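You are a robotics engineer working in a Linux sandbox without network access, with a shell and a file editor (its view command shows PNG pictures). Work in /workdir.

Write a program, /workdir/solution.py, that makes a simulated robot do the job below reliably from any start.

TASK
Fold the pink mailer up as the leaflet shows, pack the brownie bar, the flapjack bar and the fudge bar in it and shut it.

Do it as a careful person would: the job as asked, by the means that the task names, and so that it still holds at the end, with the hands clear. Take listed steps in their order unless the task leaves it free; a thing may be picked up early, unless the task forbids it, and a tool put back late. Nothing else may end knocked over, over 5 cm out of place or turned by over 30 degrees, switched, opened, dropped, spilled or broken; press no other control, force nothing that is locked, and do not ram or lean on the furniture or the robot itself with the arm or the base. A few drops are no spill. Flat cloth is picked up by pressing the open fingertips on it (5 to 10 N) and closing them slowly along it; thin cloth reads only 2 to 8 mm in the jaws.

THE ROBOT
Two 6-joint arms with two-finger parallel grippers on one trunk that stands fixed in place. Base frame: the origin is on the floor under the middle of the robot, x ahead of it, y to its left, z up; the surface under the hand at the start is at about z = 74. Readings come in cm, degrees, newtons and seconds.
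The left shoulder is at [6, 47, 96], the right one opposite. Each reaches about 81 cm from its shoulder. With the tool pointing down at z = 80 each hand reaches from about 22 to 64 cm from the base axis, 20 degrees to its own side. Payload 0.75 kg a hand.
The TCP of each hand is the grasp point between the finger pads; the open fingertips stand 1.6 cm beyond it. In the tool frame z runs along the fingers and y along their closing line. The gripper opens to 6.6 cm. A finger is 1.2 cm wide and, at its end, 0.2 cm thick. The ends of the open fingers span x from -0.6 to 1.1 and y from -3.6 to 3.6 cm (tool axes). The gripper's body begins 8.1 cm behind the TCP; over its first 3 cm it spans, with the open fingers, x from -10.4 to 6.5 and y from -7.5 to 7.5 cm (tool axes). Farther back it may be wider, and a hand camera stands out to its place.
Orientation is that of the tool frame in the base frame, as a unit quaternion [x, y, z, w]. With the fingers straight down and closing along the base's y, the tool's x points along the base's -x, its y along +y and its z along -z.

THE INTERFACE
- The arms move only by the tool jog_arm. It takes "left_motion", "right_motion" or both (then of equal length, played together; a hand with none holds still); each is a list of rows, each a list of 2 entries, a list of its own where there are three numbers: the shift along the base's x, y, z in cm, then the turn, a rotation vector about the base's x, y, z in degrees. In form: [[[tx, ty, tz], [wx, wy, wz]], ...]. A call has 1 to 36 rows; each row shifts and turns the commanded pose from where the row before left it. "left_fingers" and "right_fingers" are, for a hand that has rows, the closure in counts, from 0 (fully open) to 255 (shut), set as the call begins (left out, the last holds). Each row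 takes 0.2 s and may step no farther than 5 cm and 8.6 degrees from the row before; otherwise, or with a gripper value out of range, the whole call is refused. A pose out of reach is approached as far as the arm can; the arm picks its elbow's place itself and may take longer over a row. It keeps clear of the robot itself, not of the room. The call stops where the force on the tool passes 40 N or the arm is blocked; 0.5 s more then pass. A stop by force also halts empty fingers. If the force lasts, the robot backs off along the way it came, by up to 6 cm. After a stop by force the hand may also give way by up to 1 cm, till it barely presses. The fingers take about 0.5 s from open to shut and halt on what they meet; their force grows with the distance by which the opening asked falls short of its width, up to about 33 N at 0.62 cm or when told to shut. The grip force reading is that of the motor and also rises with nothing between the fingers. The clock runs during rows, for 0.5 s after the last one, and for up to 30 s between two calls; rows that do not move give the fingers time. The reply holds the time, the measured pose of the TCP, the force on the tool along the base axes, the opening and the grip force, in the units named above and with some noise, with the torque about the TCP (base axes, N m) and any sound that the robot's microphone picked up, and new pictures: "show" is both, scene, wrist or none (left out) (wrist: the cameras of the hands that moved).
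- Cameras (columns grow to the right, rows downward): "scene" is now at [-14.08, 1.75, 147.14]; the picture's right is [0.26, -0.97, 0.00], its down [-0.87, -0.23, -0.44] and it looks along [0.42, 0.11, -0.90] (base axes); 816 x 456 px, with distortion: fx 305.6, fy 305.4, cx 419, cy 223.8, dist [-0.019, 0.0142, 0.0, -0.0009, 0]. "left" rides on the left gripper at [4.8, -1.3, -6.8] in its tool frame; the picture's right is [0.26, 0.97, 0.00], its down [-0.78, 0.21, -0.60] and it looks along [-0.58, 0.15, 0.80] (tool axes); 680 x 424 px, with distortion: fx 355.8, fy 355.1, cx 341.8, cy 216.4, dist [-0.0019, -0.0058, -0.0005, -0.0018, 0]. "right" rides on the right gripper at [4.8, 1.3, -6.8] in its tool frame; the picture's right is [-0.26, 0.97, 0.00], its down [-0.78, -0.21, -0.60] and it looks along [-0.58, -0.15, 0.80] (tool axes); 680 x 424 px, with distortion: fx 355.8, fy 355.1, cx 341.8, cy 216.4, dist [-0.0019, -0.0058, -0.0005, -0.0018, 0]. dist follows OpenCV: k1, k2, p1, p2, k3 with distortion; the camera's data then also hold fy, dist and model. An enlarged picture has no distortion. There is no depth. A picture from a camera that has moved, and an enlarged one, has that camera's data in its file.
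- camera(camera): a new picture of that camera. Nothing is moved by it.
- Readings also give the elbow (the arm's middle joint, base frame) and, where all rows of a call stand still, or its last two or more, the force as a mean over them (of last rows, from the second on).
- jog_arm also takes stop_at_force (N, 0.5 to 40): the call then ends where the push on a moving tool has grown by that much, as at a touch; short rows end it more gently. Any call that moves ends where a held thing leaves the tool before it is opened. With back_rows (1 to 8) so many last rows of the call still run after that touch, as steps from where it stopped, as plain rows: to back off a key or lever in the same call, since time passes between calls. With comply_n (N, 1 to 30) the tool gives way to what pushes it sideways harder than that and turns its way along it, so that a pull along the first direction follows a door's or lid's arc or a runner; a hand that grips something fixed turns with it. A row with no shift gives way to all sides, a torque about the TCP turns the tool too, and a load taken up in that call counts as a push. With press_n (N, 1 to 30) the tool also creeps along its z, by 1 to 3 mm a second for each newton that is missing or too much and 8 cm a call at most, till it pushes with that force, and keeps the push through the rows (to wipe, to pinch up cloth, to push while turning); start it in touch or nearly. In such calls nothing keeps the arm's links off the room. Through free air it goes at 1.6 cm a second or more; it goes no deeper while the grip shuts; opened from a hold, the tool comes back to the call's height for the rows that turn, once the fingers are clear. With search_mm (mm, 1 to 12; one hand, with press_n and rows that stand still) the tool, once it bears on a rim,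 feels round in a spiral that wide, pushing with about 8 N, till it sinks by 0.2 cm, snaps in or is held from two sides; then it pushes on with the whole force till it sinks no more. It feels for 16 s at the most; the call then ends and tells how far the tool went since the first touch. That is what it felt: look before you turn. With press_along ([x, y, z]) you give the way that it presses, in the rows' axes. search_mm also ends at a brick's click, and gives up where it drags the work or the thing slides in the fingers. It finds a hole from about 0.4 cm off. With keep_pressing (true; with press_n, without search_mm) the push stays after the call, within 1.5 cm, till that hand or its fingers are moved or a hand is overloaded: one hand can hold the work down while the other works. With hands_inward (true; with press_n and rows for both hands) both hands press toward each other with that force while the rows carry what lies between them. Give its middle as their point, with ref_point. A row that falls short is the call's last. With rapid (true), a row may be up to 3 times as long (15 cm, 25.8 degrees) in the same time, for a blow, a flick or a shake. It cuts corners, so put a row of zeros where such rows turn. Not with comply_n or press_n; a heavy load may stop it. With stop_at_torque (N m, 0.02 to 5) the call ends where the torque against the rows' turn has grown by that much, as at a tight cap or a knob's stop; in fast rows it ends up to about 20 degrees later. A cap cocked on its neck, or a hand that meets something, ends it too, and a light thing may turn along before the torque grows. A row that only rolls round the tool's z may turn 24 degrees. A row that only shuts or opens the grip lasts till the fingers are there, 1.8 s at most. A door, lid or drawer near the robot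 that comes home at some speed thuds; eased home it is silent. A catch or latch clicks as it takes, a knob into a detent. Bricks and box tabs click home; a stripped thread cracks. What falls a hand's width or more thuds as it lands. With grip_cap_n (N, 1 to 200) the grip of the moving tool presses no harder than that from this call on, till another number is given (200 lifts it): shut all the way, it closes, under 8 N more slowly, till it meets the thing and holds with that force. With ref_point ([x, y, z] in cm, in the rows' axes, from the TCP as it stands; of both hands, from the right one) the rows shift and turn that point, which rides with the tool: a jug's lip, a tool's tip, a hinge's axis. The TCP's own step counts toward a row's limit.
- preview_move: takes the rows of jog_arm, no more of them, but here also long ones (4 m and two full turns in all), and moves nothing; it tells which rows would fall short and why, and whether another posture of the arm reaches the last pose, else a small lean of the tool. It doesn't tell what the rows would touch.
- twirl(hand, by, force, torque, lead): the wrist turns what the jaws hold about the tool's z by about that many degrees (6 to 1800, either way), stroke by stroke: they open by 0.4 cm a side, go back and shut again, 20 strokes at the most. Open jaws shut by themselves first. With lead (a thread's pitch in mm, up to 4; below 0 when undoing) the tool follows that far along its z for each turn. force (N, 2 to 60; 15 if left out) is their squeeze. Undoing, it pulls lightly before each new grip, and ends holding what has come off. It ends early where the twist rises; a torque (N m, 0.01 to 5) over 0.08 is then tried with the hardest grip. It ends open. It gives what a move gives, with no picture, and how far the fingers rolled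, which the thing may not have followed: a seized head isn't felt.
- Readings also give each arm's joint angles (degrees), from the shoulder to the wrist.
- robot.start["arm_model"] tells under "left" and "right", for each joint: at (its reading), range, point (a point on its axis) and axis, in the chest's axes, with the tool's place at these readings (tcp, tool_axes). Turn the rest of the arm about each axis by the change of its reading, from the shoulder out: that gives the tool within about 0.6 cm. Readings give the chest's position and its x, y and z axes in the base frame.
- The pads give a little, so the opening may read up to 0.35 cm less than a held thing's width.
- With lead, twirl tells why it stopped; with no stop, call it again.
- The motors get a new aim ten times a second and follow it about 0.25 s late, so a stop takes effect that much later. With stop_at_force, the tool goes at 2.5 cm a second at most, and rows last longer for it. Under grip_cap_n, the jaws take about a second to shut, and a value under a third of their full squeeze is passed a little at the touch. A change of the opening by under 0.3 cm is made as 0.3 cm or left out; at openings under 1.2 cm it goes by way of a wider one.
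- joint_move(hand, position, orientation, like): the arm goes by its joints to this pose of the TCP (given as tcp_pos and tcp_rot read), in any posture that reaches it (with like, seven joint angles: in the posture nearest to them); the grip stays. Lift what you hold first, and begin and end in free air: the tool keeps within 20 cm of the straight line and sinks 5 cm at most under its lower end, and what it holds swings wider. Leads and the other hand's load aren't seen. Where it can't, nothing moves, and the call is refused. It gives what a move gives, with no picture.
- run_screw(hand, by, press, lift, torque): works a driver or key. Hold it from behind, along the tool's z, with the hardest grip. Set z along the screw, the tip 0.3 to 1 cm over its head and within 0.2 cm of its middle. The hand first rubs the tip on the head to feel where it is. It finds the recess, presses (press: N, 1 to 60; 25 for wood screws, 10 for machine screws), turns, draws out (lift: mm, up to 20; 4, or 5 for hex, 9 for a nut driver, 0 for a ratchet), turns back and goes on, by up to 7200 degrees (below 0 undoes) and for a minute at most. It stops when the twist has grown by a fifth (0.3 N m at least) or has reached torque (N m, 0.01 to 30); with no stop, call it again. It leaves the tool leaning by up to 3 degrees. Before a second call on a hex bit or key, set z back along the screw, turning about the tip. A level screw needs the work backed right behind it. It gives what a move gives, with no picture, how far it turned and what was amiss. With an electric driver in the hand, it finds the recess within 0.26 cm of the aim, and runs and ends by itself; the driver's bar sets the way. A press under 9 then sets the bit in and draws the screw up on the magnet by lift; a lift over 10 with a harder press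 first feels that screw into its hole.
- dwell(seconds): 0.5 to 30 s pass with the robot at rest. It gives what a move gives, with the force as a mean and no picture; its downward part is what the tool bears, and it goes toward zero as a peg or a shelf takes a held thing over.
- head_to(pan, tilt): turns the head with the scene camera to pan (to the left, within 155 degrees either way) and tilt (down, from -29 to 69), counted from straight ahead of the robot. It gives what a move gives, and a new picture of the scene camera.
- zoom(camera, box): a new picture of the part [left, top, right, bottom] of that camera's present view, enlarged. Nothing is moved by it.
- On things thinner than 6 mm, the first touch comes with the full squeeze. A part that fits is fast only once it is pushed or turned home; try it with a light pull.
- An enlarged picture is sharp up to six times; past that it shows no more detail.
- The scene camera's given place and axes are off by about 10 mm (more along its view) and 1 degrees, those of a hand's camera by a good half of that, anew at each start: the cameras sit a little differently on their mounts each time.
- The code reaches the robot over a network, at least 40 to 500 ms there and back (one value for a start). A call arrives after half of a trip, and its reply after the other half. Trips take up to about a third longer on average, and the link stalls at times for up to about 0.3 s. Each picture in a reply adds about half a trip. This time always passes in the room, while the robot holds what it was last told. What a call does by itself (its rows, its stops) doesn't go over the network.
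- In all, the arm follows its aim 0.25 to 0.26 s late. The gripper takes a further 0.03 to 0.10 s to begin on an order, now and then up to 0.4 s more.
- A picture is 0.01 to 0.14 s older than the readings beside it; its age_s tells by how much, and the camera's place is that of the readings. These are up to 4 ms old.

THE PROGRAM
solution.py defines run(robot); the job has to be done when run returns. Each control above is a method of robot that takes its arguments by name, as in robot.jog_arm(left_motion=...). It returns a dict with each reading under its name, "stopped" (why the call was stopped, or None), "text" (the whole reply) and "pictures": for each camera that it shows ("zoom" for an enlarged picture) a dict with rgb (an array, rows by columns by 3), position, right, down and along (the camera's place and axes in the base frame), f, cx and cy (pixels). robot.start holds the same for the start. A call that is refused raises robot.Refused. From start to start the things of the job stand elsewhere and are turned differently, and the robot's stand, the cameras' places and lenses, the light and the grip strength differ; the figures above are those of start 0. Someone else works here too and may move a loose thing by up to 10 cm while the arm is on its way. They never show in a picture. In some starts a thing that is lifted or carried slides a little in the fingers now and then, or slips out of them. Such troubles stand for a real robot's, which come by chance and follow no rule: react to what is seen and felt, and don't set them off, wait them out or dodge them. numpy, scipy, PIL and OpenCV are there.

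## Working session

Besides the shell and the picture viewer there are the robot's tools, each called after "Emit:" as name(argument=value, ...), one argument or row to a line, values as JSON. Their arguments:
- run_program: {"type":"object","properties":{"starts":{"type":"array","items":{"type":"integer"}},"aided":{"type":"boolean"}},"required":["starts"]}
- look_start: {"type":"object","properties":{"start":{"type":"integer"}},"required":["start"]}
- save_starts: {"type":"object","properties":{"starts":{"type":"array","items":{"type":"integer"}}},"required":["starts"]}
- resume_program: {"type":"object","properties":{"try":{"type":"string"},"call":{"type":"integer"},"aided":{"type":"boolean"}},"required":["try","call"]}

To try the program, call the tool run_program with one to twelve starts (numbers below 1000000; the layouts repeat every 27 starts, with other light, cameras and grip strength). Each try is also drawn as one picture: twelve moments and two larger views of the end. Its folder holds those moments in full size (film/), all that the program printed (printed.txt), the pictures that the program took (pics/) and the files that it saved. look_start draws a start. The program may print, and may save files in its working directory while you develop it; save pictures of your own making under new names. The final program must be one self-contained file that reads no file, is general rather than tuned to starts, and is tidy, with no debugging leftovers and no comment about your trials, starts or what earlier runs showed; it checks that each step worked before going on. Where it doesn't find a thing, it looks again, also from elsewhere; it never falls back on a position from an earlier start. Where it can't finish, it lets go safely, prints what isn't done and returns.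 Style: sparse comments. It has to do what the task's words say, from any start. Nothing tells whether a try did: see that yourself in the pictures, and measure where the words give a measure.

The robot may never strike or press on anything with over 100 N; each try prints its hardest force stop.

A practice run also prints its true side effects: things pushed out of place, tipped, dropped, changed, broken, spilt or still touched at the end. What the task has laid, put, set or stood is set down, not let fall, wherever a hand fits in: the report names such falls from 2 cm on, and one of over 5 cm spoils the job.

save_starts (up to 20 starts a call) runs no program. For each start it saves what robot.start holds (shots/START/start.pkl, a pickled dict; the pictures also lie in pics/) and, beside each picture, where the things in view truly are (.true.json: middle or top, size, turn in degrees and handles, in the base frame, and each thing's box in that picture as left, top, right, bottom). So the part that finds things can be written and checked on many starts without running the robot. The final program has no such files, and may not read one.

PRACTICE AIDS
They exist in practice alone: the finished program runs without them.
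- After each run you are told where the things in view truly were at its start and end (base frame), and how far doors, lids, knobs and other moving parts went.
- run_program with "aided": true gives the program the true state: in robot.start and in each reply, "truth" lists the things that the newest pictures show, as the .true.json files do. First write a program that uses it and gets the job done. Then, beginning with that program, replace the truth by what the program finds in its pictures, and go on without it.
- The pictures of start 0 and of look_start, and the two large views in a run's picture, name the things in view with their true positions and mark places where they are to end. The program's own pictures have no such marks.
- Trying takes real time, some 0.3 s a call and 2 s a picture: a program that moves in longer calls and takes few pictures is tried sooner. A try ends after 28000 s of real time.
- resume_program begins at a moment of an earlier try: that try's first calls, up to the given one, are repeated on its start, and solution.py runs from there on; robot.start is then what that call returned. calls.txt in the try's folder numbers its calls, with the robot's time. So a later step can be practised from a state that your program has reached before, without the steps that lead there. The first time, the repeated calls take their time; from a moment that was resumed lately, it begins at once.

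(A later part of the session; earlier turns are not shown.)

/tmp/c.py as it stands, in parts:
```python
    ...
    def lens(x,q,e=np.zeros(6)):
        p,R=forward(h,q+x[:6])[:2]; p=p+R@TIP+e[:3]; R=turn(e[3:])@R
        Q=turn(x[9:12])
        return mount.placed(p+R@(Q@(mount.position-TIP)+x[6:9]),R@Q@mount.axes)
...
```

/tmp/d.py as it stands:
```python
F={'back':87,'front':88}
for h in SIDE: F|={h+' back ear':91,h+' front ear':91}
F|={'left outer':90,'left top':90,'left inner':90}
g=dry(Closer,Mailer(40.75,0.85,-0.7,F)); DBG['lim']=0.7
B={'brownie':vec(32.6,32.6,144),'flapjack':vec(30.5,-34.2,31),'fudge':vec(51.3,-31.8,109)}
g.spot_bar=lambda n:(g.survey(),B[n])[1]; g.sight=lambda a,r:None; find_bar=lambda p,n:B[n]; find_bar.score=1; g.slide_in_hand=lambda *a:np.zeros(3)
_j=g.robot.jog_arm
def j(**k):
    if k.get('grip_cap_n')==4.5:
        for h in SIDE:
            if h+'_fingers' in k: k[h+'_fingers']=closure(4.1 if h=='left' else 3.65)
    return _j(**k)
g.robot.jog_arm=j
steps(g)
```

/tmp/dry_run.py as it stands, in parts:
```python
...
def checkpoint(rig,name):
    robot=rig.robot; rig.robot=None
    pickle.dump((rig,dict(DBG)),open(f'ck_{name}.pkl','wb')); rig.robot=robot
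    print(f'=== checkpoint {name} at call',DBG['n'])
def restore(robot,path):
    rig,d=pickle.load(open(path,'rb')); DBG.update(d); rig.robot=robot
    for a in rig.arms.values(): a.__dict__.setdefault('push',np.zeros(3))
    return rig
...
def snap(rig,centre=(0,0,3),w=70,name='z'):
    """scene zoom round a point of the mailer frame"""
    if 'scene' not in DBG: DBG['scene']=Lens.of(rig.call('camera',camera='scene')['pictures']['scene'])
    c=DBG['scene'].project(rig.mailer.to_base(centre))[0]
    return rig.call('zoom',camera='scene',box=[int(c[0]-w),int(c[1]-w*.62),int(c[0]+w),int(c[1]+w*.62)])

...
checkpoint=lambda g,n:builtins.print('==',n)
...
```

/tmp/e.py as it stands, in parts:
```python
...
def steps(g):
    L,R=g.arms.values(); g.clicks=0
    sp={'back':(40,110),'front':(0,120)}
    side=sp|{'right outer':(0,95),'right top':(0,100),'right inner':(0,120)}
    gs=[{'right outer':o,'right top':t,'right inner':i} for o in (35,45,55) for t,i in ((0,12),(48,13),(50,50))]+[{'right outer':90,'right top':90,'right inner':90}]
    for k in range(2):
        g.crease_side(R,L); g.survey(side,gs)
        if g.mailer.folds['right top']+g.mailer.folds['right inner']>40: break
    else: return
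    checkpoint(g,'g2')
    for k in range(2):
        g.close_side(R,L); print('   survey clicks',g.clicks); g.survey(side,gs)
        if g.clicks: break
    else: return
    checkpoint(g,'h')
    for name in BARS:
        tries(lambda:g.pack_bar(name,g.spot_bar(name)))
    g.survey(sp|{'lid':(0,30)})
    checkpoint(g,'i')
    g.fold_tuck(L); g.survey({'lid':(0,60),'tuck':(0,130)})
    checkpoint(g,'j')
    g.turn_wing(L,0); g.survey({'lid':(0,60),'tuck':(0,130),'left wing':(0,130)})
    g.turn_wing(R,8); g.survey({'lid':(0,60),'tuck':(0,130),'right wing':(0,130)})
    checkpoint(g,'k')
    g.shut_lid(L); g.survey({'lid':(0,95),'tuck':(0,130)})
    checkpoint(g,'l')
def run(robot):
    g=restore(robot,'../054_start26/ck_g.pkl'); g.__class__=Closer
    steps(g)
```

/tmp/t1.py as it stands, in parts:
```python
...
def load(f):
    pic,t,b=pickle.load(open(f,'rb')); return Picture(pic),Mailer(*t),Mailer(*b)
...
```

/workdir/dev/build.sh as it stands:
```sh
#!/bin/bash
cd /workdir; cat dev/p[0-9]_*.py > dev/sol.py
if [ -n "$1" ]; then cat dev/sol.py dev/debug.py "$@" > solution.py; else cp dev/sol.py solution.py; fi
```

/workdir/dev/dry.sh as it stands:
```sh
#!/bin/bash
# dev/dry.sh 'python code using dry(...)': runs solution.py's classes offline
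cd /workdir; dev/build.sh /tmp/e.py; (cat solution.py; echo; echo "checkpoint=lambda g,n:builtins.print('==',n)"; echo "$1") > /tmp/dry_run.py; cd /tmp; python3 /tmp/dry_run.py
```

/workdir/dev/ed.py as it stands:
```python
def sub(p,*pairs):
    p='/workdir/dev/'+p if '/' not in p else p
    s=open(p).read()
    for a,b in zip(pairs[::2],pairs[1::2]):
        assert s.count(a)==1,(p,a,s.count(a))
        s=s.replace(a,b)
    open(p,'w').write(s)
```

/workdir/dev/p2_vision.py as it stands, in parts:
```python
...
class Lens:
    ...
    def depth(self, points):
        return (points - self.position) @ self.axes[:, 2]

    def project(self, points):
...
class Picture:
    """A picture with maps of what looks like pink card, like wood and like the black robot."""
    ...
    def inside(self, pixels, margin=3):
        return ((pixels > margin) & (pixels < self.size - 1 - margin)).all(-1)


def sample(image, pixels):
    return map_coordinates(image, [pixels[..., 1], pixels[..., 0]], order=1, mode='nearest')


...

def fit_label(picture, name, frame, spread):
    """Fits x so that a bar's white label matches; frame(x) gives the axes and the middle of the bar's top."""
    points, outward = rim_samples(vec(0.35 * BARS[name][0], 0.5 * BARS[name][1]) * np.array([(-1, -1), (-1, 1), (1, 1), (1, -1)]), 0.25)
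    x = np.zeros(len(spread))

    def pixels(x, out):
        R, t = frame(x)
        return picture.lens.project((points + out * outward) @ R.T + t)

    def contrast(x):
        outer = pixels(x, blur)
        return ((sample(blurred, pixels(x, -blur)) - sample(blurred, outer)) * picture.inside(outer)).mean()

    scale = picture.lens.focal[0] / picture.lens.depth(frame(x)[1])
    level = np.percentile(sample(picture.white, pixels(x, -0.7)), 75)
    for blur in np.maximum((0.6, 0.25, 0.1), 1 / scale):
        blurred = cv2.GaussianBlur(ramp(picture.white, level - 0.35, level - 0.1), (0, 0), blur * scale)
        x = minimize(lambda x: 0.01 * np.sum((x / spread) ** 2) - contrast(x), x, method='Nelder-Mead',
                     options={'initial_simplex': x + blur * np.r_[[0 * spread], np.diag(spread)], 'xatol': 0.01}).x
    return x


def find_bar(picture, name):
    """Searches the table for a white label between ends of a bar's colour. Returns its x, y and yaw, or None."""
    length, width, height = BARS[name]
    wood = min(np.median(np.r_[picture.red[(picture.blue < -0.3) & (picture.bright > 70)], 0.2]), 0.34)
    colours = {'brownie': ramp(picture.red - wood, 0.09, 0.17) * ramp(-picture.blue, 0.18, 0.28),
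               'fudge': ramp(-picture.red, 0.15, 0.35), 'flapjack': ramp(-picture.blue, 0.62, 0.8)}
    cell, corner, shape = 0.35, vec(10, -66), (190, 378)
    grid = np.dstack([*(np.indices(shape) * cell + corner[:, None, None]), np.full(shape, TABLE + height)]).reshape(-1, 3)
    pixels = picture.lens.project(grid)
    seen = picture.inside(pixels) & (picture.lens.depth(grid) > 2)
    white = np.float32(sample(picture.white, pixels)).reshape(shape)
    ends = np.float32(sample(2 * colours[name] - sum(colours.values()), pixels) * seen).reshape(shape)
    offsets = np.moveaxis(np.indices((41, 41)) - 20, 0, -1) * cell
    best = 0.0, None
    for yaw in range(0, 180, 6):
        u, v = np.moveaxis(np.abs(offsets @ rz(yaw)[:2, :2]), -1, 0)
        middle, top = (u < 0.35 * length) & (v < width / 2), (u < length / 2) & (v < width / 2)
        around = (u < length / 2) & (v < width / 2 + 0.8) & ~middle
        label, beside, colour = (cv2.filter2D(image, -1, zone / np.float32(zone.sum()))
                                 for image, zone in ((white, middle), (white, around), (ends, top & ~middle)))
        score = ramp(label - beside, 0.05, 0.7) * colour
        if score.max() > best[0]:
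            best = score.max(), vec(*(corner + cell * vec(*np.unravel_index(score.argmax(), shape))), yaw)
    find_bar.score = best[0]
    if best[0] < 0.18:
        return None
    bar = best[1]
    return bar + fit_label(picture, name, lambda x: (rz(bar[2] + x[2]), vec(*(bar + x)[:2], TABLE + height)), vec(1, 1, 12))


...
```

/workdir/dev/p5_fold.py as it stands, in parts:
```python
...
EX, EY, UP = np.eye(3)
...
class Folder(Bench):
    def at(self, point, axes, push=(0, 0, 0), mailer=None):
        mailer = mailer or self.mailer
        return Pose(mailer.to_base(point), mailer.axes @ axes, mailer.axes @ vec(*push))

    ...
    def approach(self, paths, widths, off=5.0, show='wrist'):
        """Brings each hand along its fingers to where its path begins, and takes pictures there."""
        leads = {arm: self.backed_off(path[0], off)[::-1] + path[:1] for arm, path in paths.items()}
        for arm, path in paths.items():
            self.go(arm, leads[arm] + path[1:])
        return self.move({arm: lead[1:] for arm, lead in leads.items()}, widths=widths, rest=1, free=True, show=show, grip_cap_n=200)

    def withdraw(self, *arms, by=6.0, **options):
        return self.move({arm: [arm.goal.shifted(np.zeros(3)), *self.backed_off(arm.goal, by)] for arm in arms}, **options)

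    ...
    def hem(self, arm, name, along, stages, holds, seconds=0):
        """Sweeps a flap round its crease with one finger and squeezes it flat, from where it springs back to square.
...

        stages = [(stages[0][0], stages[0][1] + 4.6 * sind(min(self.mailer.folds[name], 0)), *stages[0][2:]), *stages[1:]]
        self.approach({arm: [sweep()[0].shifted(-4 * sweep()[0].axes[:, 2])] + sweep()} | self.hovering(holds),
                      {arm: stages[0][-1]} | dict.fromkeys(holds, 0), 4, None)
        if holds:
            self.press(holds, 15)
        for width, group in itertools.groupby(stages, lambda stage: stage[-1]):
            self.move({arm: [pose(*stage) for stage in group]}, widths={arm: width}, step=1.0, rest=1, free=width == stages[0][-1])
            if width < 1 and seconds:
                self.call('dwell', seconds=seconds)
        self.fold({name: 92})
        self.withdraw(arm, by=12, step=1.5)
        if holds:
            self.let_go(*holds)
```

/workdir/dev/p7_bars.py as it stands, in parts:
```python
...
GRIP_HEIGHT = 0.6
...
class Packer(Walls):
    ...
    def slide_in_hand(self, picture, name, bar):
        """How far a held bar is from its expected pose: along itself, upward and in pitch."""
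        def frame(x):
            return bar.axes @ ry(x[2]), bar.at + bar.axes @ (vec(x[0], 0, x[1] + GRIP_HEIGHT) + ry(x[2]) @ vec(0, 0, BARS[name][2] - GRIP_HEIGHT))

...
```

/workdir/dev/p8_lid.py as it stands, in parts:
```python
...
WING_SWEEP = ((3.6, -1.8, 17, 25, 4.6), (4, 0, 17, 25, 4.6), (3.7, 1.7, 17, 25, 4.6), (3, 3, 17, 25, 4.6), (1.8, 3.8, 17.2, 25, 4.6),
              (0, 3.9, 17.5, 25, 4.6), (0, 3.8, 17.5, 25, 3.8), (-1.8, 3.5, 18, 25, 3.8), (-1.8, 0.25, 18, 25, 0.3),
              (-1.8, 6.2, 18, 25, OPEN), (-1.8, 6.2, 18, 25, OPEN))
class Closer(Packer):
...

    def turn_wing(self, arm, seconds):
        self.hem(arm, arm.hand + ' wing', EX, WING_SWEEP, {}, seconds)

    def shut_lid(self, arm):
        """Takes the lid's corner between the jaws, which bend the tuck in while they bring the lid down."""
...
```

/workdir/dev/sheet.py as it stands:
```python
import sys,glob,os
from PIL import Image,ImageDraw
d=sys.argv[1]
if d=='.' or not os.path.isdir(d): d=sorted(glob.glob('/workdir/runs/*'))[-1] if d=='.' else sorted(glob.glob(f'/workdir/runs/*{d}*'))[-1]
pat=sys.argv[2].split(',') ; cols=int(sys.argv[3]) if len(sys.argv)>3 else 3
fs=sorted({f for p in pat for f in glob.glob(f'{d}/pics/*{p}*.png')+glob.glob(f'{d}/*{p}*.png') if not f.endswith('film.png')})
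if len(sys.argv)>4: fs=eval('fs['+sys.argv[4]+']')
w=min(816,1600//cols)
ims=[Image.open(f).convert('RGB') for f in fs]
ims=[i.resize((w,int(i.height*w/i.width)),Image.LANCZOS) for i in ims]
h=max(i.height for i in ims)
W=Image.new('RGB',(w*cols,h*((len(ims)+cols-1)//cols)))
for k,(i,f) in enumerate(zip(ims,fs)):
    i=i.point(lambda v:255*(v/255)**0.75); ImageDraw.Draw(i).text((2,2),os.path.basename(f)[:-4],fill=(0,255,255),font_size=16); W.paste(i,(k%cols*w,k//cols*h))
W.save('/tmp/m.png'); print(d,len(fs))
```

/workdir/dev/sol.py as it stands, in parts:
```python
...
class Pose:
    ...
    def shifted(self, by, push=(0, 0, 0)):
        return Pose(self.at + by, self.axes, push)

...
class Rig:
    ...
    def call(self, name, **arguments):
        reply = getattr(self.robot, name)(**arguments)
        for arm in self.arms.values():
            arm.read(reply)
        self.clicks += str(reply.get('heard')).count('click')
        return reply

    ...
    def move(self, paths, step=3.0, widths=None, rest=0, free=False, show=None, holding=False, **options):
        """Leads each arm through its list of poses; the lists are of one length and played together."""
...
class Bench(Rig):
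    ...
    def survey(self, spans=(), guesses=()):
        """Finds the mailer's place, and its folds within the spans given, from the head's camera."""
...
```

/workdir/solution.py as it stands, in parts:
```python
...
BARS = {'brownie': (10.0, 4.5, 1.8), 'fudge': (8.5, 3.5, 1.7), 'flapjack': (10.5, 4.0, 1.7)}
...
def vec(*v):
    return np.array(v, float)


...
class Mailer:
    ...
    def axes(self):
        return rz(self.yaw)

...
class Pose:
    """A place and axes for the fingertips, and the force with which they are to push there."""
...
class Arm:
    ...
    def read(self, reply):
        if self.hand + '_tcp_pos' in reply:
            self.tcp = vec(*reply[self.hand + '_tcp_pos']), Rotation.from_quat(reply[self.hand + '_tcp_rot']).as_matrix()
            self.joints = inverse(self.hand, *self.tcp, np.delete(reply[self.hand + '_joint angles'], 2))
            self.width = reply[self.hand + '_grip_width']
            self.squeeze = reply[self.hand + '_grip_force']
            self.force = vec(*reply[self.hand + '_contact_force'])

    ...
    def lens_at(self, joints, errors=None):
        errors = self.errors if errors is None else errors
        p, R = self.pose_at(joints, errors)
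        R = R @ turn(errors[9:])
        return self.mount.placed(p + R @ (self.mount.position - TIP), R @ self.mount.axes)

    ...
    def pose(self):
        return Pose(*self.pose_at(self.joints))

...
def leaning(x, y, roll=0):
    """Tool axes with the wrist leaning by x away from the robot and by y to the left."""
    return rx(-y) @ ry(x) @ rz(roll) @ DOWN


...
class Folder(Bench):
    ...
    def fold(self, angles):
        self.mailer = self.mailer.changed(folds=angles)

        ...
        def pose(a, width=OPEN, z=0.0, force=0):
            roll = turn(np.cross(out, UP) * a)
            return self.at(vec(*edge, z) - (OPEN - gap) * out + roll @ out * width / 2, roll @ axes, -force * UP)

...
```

View /tmp/m.png

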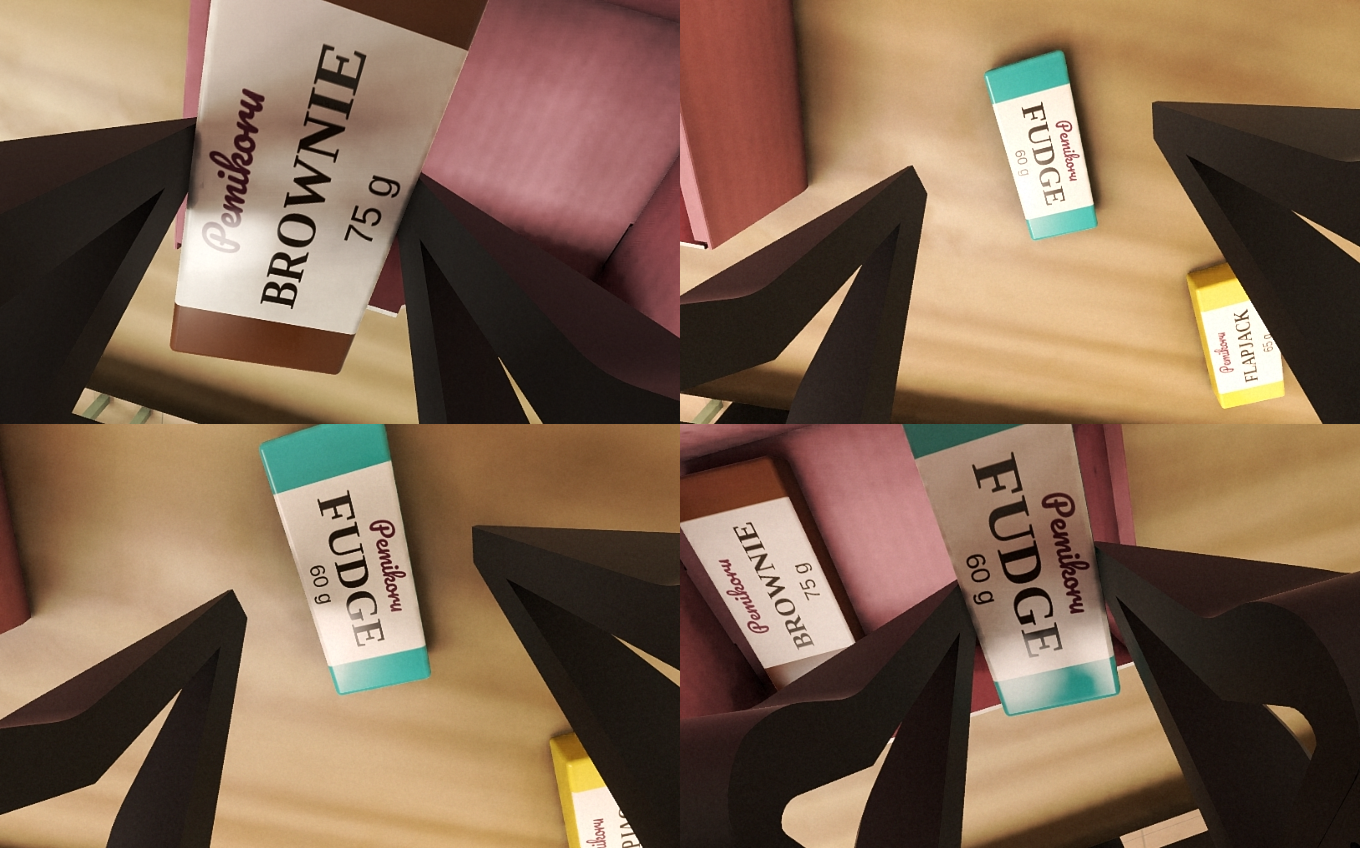

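```bash
cd /workdir; cat dev/t_bars.py; cat > /tmp/s.py <<'E'
from ed import sub
p='/workdir/dev/p2_vision.py'; s=open(p).read()
a=s.index('def fit_label('); b=s.index('def find_bar(')
s=s[:a]+'''def fit_bar(picture, name, frame, spread):
    """Fits x so that the edges of a bar's top and of its label match; frame(x) gives the axes and the middle of that top."""
    t = np.linspace(-0.4, 0.4, 12)
    edges = np.array([np.c_[u + 0 * t, t, 0 * t] for u in (-0.5, -0.35, 0.35, 0.5)] + [np.c_[t, v + 0 * t, 0 * t] for v in (-0.5, 0.5)])
    edges, across = edges * BARS[name], np.eye(3)[[0, 0, 0, 0, 1, 1], None]

    def cost(x):
        R, middle = frame(x)
        a, b = (picture.lens.project((edges + d * across).reshape(-1, 3) @ R.T + middle) for d in (-blur, blur))
        steps = np.array([(sample(image, a) - sample(image, b)) * picture.inside(a) * picture.inside(b) for image in images])
        return 0.02 * np.sum((x / spread) ** 2) - np.tanh(2 * np.linalg.norm(steps.reshape(3, 6, -1).mean(2), axis=0)) @ vec(1, 2, 2, 1, 1.5, 1.5)

    x = np.zeros(len(spread))
    scale = picture.lens.focal[0] / picture.lens.depth(frame(x)[1])
    for blur in np.maximum((0.35, 0.15, 0.07), 1 / scale):
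        images = [cv2.GaussianBlur(image, (0, 0), 0.8 * blur * scale) for image in (picture.red, picture.blue, 0.4 * picture.white)]
        x = min((x + blur * spread * d for d in itertools.product((0, -3, -1.5, 1.5, 3), repeat=3)), key=cost)
        x = minimize(cost, x, method='Nelder-Mead', options={'initial_simplex': x + blur * np.r_[[0 * spread], np.diag(spread)], 'xatol': 0.01}).x
    return x


'''+s[b:]
s=s.replace('fit_label(','fit_bar(')
open(p,'w').write(s)
sub('p7_bars.py','fit_label(','fit_bar(')
E
dev/py /tmp/s.py; dev/build.sh /tmp/e.py
cat > /tmp/t.py <<'E'
exec(open('/workdir/solution.py').read())
import json,glob
print=builtins.print
g=pickle.load(open('/workdir/runs/059_start26/ck_h.pkl','rb'))[0]
for f,name in (('059_start26/pics/421_left','brownie'),('059_start26/pics/442_right','fudge'),('059_start26/pics/455_right','fudge')):
    f='/workdir/runs/'+f; J=json.load(open(f+'.json')); J['rgb']=cv2.imread(f+'.png')[...,::-1].copy()
    if 'position' not in J: print(J.keys())
    arm=g.arms[f.split('_')[-1]]; P=Picture(J); P.lens=arm.lens_at(arm.joints)
    held=arm.pose.axes@leaning(-12,0,180).T
    for d in (0,0.8,-0.8):
        t=time.time(); g.slide_in_hand(P,name,Pose(arm.pose.at-GRIP_HEIGHT*held[:,2]+d*held[:,0],held))
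print(time.time()-t)
E
python3 /tmp/t.py
```

```text
import json,pickle,time
from sol import *
np.set_printoptions(precision=2,suppress=True,linewidth=200)
good=[];t0=time.time();n=0
for s in range(27):
    st=pickle.load(open(f'/workdir/shots/{s}/start.pkl','rb'))
    T={}
    for cam in ('scene','left','right'):
        d=json.load(open(f'/workdir/shots/{s}/pics/000_{cam}.true.json')); d=d if isinstance(d,list) else d['things']
        T.update({t['name']:t for t in d})
    out=[]
    for cam in ('scene','left','right'):
        P=Picture(st['pictures'][cam])
        for name in BARS:
            b=find_bar(P,name); t=T[name+' bar']; n+=1
            if b is None:
                if cam=='scene' or find_bar.score>0.1: out.append(f'{cam[0]}:{name[:2]} none {find_bar.score:.2f}')
                continue
            e=np.r_[b[:2]-t['centre'][:2],wrap(b[2]-t['yaw'],180)]
            if np.hypot(*e[:2])>6 or abs(e[2])>6 or find_bar.score<0.3: out.append(f'{cam[0]}:{name[:2]} {e} {find_bar.score:.2f}')
            else: good.append(np.r_[cam=='scene',e,find_bar.score])
    if out: print(s,*out,sep=' | ')
good=np.array(good)
for k in (0,1): print(k,(good[:,0]==k).sum(),good[good[:,0]==k].mean(0),good[good[:,0]==k].std(0))
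   in hand [-0.45 -0.36  0.25]
   in hand [-1.25 -0.36  0.25]
   in hand [ 0.36 -0.29 -0.9 ]
   in hand [ 0.36 -0.17  0.69]
   in hand [-0.44 -0.17  0.7 ]
   in hand [ 1.16 -0.17  0.68]
   in hand [ 0.44 -0.17 -0.04]
   in hand [-0.36 -0.17 -0.03]
   in hand [ 1.24 -0.17 -0.04]
0.17087173461914062
```

```bash
cd /workdir; dev/py dev/t_bars.py 2>&1 | tail -12 | cut -c1-200; python3 - <<'E'
s=open('/tmp/e_full.py').read()
a=s.index("    side=sp|"); b=s.index("    for name in BARS")
s=s[:a]+"    g.fold({'right top':90,'right inner':90})\n"+s[b:]
s=s.replace('../054_start26/ck_g.pkl','../059_start26/ck_h.pkl')
open('/tmp/e.py','w').write(s)
E
dev/build.sh /tmp/e.py; tail -25 solution.py; sed -n 349,351p runs/059_start26/calls.txt | cut -c1-150
```

```text
1 | r:fu none 0.11
4 | l:fu none 0.15
9 | l:br [-2.16  1.03  4.26] 0.22
14 | s:fl none 0.02
16 | s:fu [-5.26  3.73  5.26] 0.30
22 | l:br none 0.12
23 | r:br [ 26.43 -63.34  38.13] 0.19
26 | l:br [-4.31 -4.42  2.88] 0.31
0 69 [ 0.    0.19 -0.05  0.14  0.83] [0.   1.45 1.58 2.26 0.17]
1 79 [ 1.   -0.15  0.02 -0.14  0.78] [0.   1.51 1.18 1.07 0.11]
    print('   survey',vec(m.x,m.y,m.yaw),'off',t.way_to(m),(int(good),int(bad)),' '.join(f"{sh[k]}:{m.folds[k]:.0f}" for k in spans))
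    pickle.dump((picture.rgb,vars(picture.lens),(t.x,t.y,t.yaw,t.folds),(m.x,m.y,m.yaw,m.folds)),open(f"sw_{DBG['n']:03d}.pkl",'wb'))
def tries(f,n=3):
    for k in range(n):
        try: return f()
        except Trouble as t: print('   Trouble',t)
    raise Trouble('gave up')
def steps(g):
    L,R=g.arms.values(); g.clicks=0
    sp={'back':(40,110),'front':(0,120)}
    g.fold({'right top':90,'right inner':90})
    for name in BARS:
        tries(lambda:g.pack_bar(name,g.spot_bar(name)))
    g.survey(sp|{'lid':(0,30)})
    checkpoint(g,'i')
    g.fold_tuck(L); g.survey({'lid':(0,60),'tuck':(0,130)})
    checkpoint(g,'j')
    g.turn_wing(L,0); g.survey({'lid':(0,60),'tuck':(0,130),'left wing':(0,130)})
    g.turn_wing(R,8); g.survey({'lid':(0,60),'tuck':(0,130),'right wing':(0,130)})
    checkpoint(g,'k')
    g.shut_lid(L); g.survey({'lid':(0,95),'tuck':(0,130)})
    checkpoint(g,'l')
def run(robot):
    g=restore(robot,'../059_start26/ck_h.pkl'); g.__class__=Closer
    steps(g)
349 858.1 s joint_move
350 858.5 s zoom
351 861.0 s head_to
```

Emit:
resume_program(
  try="059_start26",
  call=350,
  aided=true,
)

```text
start 26: the program ran to its end; ended at 1105 s after 106 calls; force stops 0; side effects: none; picture: runs/060_start26/film.png
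truly, at the start (base frame, cm): pink mailer middle [31.5, -3.0, 74.1], turned -87.0 degrees; brownie bar middle [32.6, 32.6, 74.9], turned 144.0 degrees; pink mailer inside top [31.9, -2.9, 74.2], turned -87.0 degrees; flapjack bar middle [30.5, -34.2, 74.8], turned 31.0 degrees; fudge bar middle [51.3, -31.8, 74.8], turned 109.0 degrees; pink mailer left outer wall middle [30.9, 9.8, 74.1], turned to 0.0 degrees (shut 90.0, open 0.0); pink mailer left back ear middle [40.1, 9.5, 74.1], turned to 0.0 degrees (shut 90.0, open 0.0); pink mailer left wall top middle [30.7, 13.2, 74.1], turned to 0.0 degrees (shut 90.0, open 0.0); pink mailer left inner wall middle [30.6, 16.6, 74.1], turned to 0.0 degrees (shut 90.0, open 0.0); pink mailer back wall middle [40.8, -2.5, 74.1], turned to -0.0 degrees (shut 90.0, open 0.0); pink mailer left front ear middle [21.8, 8.6, 74.1], turned to -0.0 degrees (shut 90.0, open 0.0); pink mailer left lid wing middle [49.6, 9.1, 74.1], turned to 0.0 degrees (shut 90.0, open 0.0); pink mailer right inner wall middle [32.5, -22.6, 74.1], turned to 0.0 degrees (shut 90.0, open 0.0); pink mailer right wall top middle [32.3, -19.2, 74.1], turned to 0.0 degrees (shut 90.0, open 0.0); pink mailer front wall middle [22.3, -3.4, 74.1], turned to 0.0 degrees (shut 90.0, open 0.0); pink mailer right outer wall middle [32.2, -15.7, 74.1], turned to 0.0 degrees (shut 90.0, open 0.0)
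truly, at the end (base frame, cm): pink mailer middle [34.5, 0.9, 74.1], turned -88.0 degrees; brownie bar middle [34.7, 5.6, 75.1], turned 1.0 degrees; pink mailer right lid wing middle [35.2, -10.2, 82.9], turned to -13.0 degrees (shut 90.0, open 0.0); pink mailer left lid wing middle [34.4, 12.0, 83.0], turned to -15.2 degrees (shut 90.0, open 0.0); pink mailer right wall top middle [34.8, -8.5, 80.5], turned to 90.1 degrees (shut 90.0, open 0.0); pink mailer left wall top middle [34.1, 10.3, 80.5], turned to 87.6 degrees (shut 90.0, open 0.0); pink mailer right front ear middle [31.3, -8.6, 77.2], turned to 89.5 degrees (shut 90.0, open 0.0); pink mailer tuck flap middle [28.8, 0.7, 81.4], turned to 101.6 degrees (shut 90.0, open 0.0); pink mailer lid middle [34.8, 0.9, 82.4], turned to 70.7 degrees (shut 90.0, open 0.0); pink mailer right outer wall middle [34.8, -8.7, 77.3], turned to 89.6 degrees (shut 90.0, open 0.0); pink mailer right inner wall middle [34.8, -8.2, 77.4], turned to 89.2 degrees (shut 90.0, open 0.0); pink mailer left outer wall middle [34.1, 10.5, 77.3], turned to 89.5 degrees (shut 90.0, open 0.0); pink mailer left inner wall middle [34.2, 10.0, 77.4], turned to 91.7 degrees (shut 90.0, open 0.0)
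truly, parts that move: pink mailer left outer wall turns from 90 (shut) to 0 (open) degrees: 0 at the start, 0 to 89.6 on the way, 89.5 at the end; pink mailer left back ear turns from 90 (shut) to 0 (open) degrees: 0 at the start, 0 to 89.6 on the way, 89.6 at the end; pink mailer left wall top turns from 90 (shut) to 0 (open) degrees: 0 at the start, 0 to 87.7 on the way, 87.6 at the end; pink mailer left inner wall turns from 90 (shut) to 0 (open) degrees: 0 at the start, 0 to 92.5 on the way, 91.7 at the end; pink mailer back wall turns from 90 (shut) to 0 (open) degrees: -0 at the start, -0 to 91.2 on the way, 91 at the end; pink mailer left front ear turns from 90 (shut) to 0 (open) degrees: -0 at the start, -0 to 89.6 on the way, 89.5 at the end; pink mailer left lid wing turns from 90 (shut) to 0 (open) degrees: 0 at the start, -26.4 to 8 on the way, -15.2 at the end; pink mailer right inner wall turns from 90 (shut) to 0 (open) degrees: 0 at the start, 0 to 105.5 on the way, 89.2 at the end
```

```bash
cd /workdir
sed -n '/checkpoint i/,$p' runs/060_start26/log.txt | cut -c1-210 | sed 's/  */ /g' | tail -90; grep "in hand\|Trouble" runs/060_start26/log.txt
```

```text
=== checkpoint i at call 404
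#407 t999 jog_ | l [ 6.16 10.15 23.7 ] e[-0.2 -0.38 0.03] F[-11. 4. 1.] w3.98/0
#408 t1000 jog_ | l [ 6.3 6.94 21.92] e[-0.04 0.04 -0.05] F[-11. 5. 1.] w3.98/0
#409 t1002 jog_ | l [ 6.4 6.9 21.9] e[ 0.06 0. -0.07] F[-11. 6. -0.] w0.09/31
#410 t1008 jog_ | l [ 3.54 6.95 15.86] e[-0.22 0.05 -0.02] F[-7. 3. 6.] w0.09/31
#411 t1008 zoom
 ## [[42.3, 1.9, 74.1] -2 t0] F=89 B=90 Lid=4.8 T=129 lfe=90 lbe=90 lo=90 lt=88 li=92 lw=1.7
#412 t1013 jog_ | l [ 2.98 7. 19.56] e[ 0.01 0.1 -0.09] F[-2. 1. -1.] w0.09/31
#413 t1014 jog_ | l [ 2.87 6.98 19.49] e[-0.09 0.08 -0.16] F[-2. -0. -6.] w2.48/0
#414 t1017 jog_ | l [-3.47 15.18 22.03] e[0.13 0.17 0.04] F[ 9. -2. -6.] w2.48/0
#416 t1019 zoom
 ## [[42.4, 1.8, 74.1] -1 t0] rt=90
 survey [41.61 1.82 -1.52] off [-0.79 0.02 -0.52] (256, 3) Lid:3 T:46
=== checkpoint j at call 416
#419 t1026 jog_ | l [10.01 15.96 12.9 ] e[-0.21 -0.01 0.1 ] F[-12. 2. 4.] w4.59/0
#420 t1030 jog_ | l [ 4.7 8.88 11.12] e[ 0.14 0.13 -0.31] F[-8. 4. 1.] w4.57/0
#421 t1032 jog_ | l [ 4.68 7.04 11.9 ] e[ 0.14 0.09 -0.03] F[-9. 5. 2.] w3.77/0
#422 t1033 jog_ | l [ 5.83 6.85 12.29] e[-0.21 -0.1 0.32] F[-13. 4. 3.] w0.36/0
#423 t1035 jog_ | l [ 3.38 7.03 11.94] e[0.14 0.08 0.05] F[12. -4. -6.] w6.58/0
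#424 t1038 jog_ | l [ 0.21 17.65 18.12] e[ 0.12 -0.1 0.17] F[10. -1. -4.] w6.60/0
#426 t1040 zoom
 ## [[38.6, 1.0, 74.1] 20 t0] Lid=1.5 T=66 lfe=90 rfe=90 lbe=90 lo=90 lt=88 li=92 rt=90 lw=2.2
 survey [38.04 1.08 19.76] off [-0.56 0.08 -0.24] (217, 10) Lid:6 T:66 lw:4
#429 t1048 jog_ | r [ 9.4 -15.75 12.7 ] e[-0.48 0.23 -0.3 ] F[-16. 1. 4.] w4.66/0
#430 t1052 jog_ | r [ 4.73 -8.88 11.41] e[ 0.43 -0.13 0.08] F[ 3. -1. -5.] w4.64/0
#431 t1054 jog_ | r [ 4.67 -6.87 12.3 ] e[0.41 0.08 0.48] F[-9. -3. 2.] w3.84/0
#432 t1055 jog_ | r [ 5.99 -6.86 12.46] e[0.24 0.09 0.51] F[-14. -2. 3.] w0.27/0
#433 t1064 dwel
#434 t1066 jog_ | r [ 3.4 -7.03 12.13] e[ 0.43 -0.08 0.41] F[14. 2. -6.] w6.54/0
#435 t1069 jog_ | r [ 0.2 -16.82 18.22] e[ 0.48 -0.01 0.45] F[13. -2. -4.] w6.56/0
#437 t1071 zoom
 ## [[34.9, 0.7, 74.1] 0 t0] Lid=1.5 T=66 lfe=90 rfe=90 lo=90 lt=88 ro=90 rt=90 ri=91 lw=2.1 rw=1.5
 survey [34.33 0.81 -0.31] off [-0.57 0.11 -0.31] (245, 1) Lid:6 T:66 rw:4
=== checkpoint k at call 437
#440 t1079 jog_ | l [ 5.53 6.96 19.62] e[-0.54 -0.14 0.3 ] F[ 2. -1. 3.] w6.60/0
#441 t1084 jog_ | l [-1.97 2.96 13.43] e[ 0.8 -0.04 0.01] F[11. -8. -1.] w6.60/1
 near l rows shut_lid B89 cam/l.wing=0.2 rail/tuck=0.4
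#442 t1084 zoom
 ## [[34.8, 0.8, 74.1] 1 t0] F=89 B=91 Lid=38 T=79 lfe=90 lbe=90 lo=90 lt=88 li=92 rt=90 lw=2.1
#443 t1086 jog_ | l [-2.46 2.82 13.01] e[-0.15 -0.18 0.07] F[ 9. -9. -1.] w5.36/0
#444 t1088 jog_ | l [-2.29 2.88 12.65] e[-0.26 -0.12 0.06] F[ 8. -9. -1.] w4.81/1
#445 t1089 jog_ | l [-2.06 2.8 12.39] e[-0.39 -0.2 0.06] F[ 5. -8. -1.] w4.33/0
#446 t1089 zoom
 ## [[34.6, 0.8, 74.1] 2 t0] F=89 B=91 Lid=42 T=112 lfe=90 lbe=90 lo=90 lt=88 li=92 rt=90 lw=2.1
#447 t1093 jog_ | l [-3.51 2.84 9.04] e[-0.19 -0.16 0.27] F[ 1. -2. 5.] w4.17/1
#448 t1093 zoom
 ## [[34.6, 0.8, 74.1] 2 t0] F=89 B=91 Lid=64 T=118 rfe=90 lbe=90 lo=90 lt=88 li=92 rt=90 lw=-9.3
#449 t1095 jog_ | l [-3.7 2.98 8.58] e[ 0.08 -0.02 0.1 ] F[ 2. -2. 3.] w5.54/1
#450 t1096 jog_ | l [-3.68 3.07 8.47] e[0.61 0.07 0.32] F[ 2. -2. 5.] w6.58/0
#451 t1096 zoom
 ## [[34.6, 0.9, 74.1] 2 t0] F=88 B=91 Lid=60 T=105 rfe=90 lbe=90 lo=90 lt=88 li=92 rt=90 lw=-7.1
#452 t1100 jog_ | l [-5.3 3.2 5.94] e[ 0.16 0.2 -0.18] F[-4. 7. 6.] w6.60/1
#453 t1100 zoom
 ## [[34.5, 0.9, 74.1] 2 t0] F=88 B=91 Lid=89 T=91 rfe=90 lbe=90 lo=90 lt=88 li=92 rt=90 lw=-26
#454 t1102 jog_ | l [-7.19 5.47 13.71] e[-0.09 0.08 -0.29] F[ 5. -11. -3.] w6.58/0
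#456 t1104 zoom
 ## [[34.5, 0.9, 74.1] 2 t0] Lid=71 T=102 rfe=90 lbe=90 lo=90 lt=88 ro=90 rt=90 ri=89 lw=-15 rw=-13
 survey [33.77 0.98 1.75] off [-0.73 0.08 -0.25] (181, 40) Lid:60 T:31
=== checkpoint l at call 456
   in hand [-0.37 -0.24 -0.05]
   Trouble the fudge bar has moved
   in hand [ 0.12 -0.22  0.66]
   in hand [-0.38 -0.28 -0.92]
```

```bash
cd /workdir/runs/060_start26; ls pics | grep zoom.png | tr '\n' ' '; python3 ../../dev/sheet.py . zoom 4
```

```text
412_zoom.png 466_zoom.png 474_zoom.png 479_zoom.png 489_zoom.png 501_zoom.png 506_zoom.png 510_zoom.png 512_zoom.png 515_zoom.png 517_zoom.png 520_zoom.png /workdir/runs/060_start26 12
```

View /tmp/m.png

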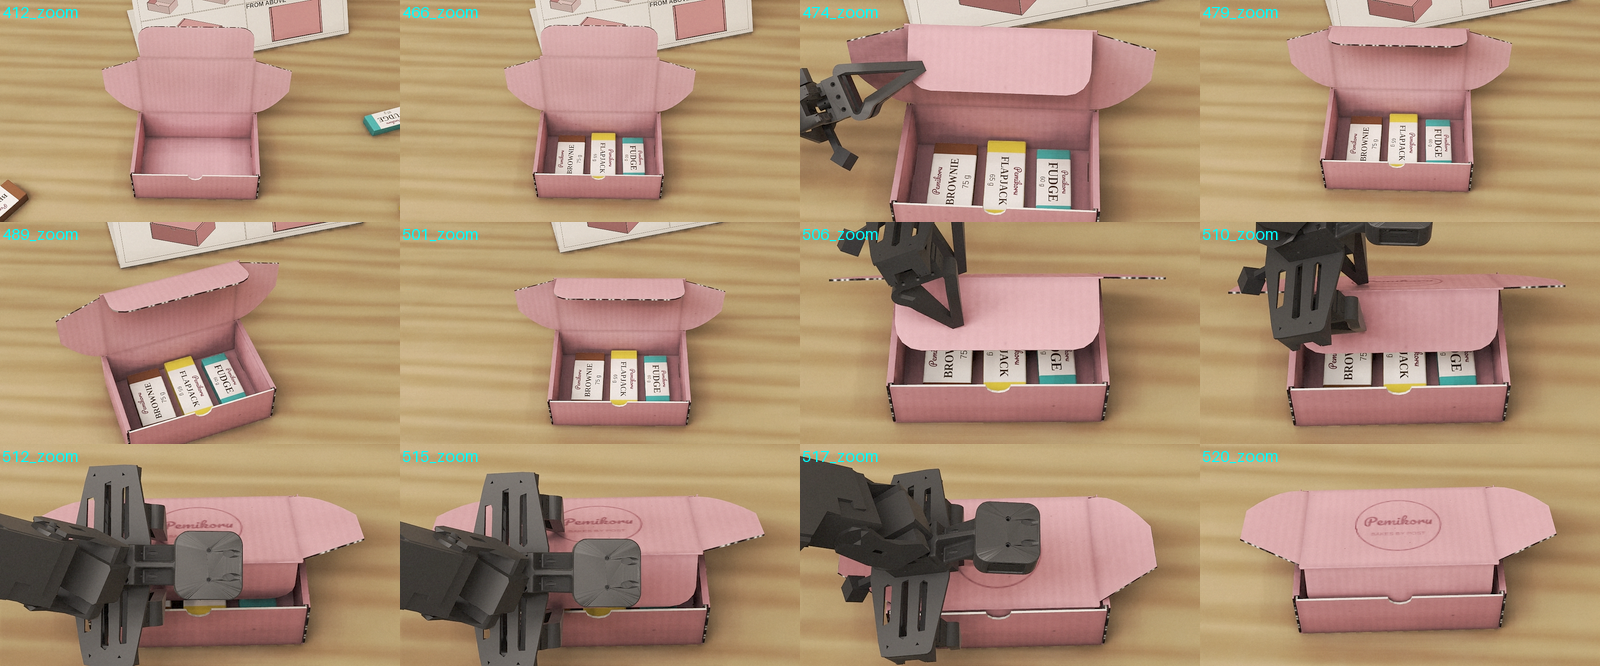

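```bash
cd /workdir
cat > /tmp/s.py <<'E'
from ed import sub
sub('p8_lid.py','''    def turn_wing(self, arm, seconds):
        self.hem(arm, arm.hand + ' wing', EX, WING_SWEEP, {}, seconds)
''','''    def turn_wing(self, arm, holder, seconds):
        grip = self.at((-2.4, 9.33 * holder.side, 4.3), leaning(-26, 0, 180))
        self.approach({holder: [grip.shifted(-4.5 * grip.axes[:, 2]), grip]}, {holder: 3}, 3, None)
        self.move({holder: [grip]}, step=1.2, free=True)
        self.move({holder: [grip]}, widths={holder: 0}, grip_cap_n=20, rest=5)
        self.hem(arm, arm.hand + ' wing', EX, WING_SWEEP, {}, seconds)
        self.move({holder: [grip]}, widths={holder: 3}, grip_cap_n=200, rest=1)
        self.withdraw(holder, by=8)
''')
sub('p2_vision.py','best[0] < 0.18','best[0] < 0.22')
sub('p5_fold.py','''            if width < 1 and seconds:''','''            if parent == 'lid' and width > 4 and arm.side > 0: snap(self, (3, 0, 10))
            if width < 1 and seconds:''')
E
dev/py /tmp/s.py
cat > /tmp/e.py <<'E'
def steps(g):
    L,R=g.arms.values(); g.clicks=0; g.fold({'tuck':66,'lid':2})
    g.turn_wing(L,R,0); g.survey({'lid':(0,60),'left wing':(0,130)})
    g.turn_wing(R,L,8); g.survey({'lid':(0,60),'right wing':(0,130)})
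    checkpoint(g,'k')
    g.shut_lid(L); g.survey({'lid':(0,95)})
    checkpoint(g,'l')
    g.call('dwell',seconds=10); snap(g,(0,0,6),50)
def run(robot):
    g=restore(robot,'../060_start26/ck_j.pkl'); g.__class__=Closer
    steps(g)
E
sed -e "s/^steps(g)/g.fold({'right outer':90,'right top':90,'right inner':90}); steps(g)/" -e 's/40.75,0.85/41.6,1.8/' /tmp/d.py > /tmp/d2.py; dev/dry.sh "$(cat /tmp/d2.py)" 2>&1 | cut -c1-200 | tail; dev/build.sh /tmp/e.py
```

```text
== k
   near l rows shut_lid B87 rail/tuck=0.1
== l
```

Emit:
resume_program(
  try="060_start26",
  call=416,
  aided=true,
)

```text
start 26: the program ran to its end; ended at 1146 s after 59 calls; force stops 0; side effects: none; picture: runs/061_start26/film.png
truly, at the start (base frame, cm): pink mailer middle [31.5, -3.0, 74.1], turned -87.0 degrees; brownie bar middle [32.6, 32.6, 74.9], turned 144.0 degrees; pink mailer inside top [31.9, -2.9, 74.2], turned -87.0 degrees; flapjack bar middle [30.5, -34.2, 74.8], turned 31.0 degrees; fudge bar middle [51.3, -31.8, 74.8], turned 109.0 degrees; pink mailer left outer wall middle [30.9, 9.8, 74.1], turned to 0.0 degrees (shut 90.0, open 0.0); pink mailer left back ear middle [40.1, 9.5, 74.1], turned to 0.0 degrees (shut 90.0, open 0.0); pink mailer left wall top middle [30.7, 13.2, 74.1], turned to 0.0 degrees (shut 90.0, open 0.0); pink mailer left inner wall middle [30.6, 16.6, 74.1], turned to 0.0 degrees (shut 90.0, open 0.0); pink mailer back wall middle [40.8, -2.5, 74.1], turned to -0.0 degrees (shut 90.0, open 0.0); pink mailer left front ear middle [21.8, 8.6, 74.1], turned to -0.0 degrees (shut 90.0, open 0.0); pink mailer left lid wing middle [49.6, 9.1, 74.1], turned to 0.0 degrees (shut 90.0, open 0.0); pink mailer right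 inner wall middle [32.5, -22.6, 74.1], turned to 0.0 degrees (shut 90.0, open 0.0); pink mailer right wall top middle [32.3, -19.2, 74.1], turned to 0.0 degrees (shut 90.0, open 0.0); pink mailer front wall middle [22.3, -3.4, 74.1], turned to 0.0 degrees (shut 90.0, open 0.0); pink mailer right outer wall middle [32.2, -15.7, 74.1], turned to 0.0 degrees (shut 90.0, open 0.0)
truly, at the end (base frame, cm): pink mailer middle [42.2, 2.0, 74.1], turned -88.0 degrees; brownie bar middle [42.1, 6.8, 75.1], turned 2.0 degrees; pink mailer left wall top middle [41.9, 11.3, 80.5], turned to 87.7 degrees (shut 90.0, open 0.0); pink mailer left outer wall middle [41.9, 11.6, 77.3], turned to 89.6 degrees (shut 90.0, open 0.0); pink mailer left lid wing middle [41.8, 10.7, 77.9], turned to 91.2 degrees (shut 90.0, open 0.0); pink mailer left inner wall middle [41.9, 11.1, 77.4], turned to 92.5 degrees (shut 90.0, open 0.0); pink mailer left front ear middle [38.5, 11.2, 77.2], turned to 89.6 degrees (shut 90.0, open 0.0); pink mailer right wall top middle [42.5, -7.4, 80.5], turned to 89.5 degrees (shut 90.0, open 0.0)
truly, parts that move: pink mailer left outer wall turns from 90 (shut) to 0 (open) degrees: 0 at the start, 0 to 89.8 on the way, 89.6 at the end; pink mailer left back ear turns from 90 (shut) to 0 (open) degrees: 0 at the start, 0 to 0 on the way, 0 at the end; pink mailer left wall top turns from 90 (shut) to 0 (open) degrees: 0 at the start, 0 to 87.7 on the way, 87.7 at the end; pink mailer left inner wall turns from 90 (shut) to 0 (open) degrees: 0 at the start, 0 to 92.7 on the way, 92.5 at the end; pink mailer back wall turns from 90 (shut) to 0 (open) degrees: -0 at the start, -0 to 91.2 on the way, 91.2 at the end; pink mailer left front ear turns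 from 90 (shut) to 0 (open) degrees: -0 at the start, -0 to 89.6 on the way, 89.6 at the end; pink mailer left lid wing turns from 90 (shut) to 0 (open) degrees: 0 at the start, 0 to 172 on the way, 91.2 at the end; pink mailer right inner wall turns from 90 (shut) to 0 (open) degrees: 0 at the start, 0 to 90.9 on the way, 90.8 at the end
```

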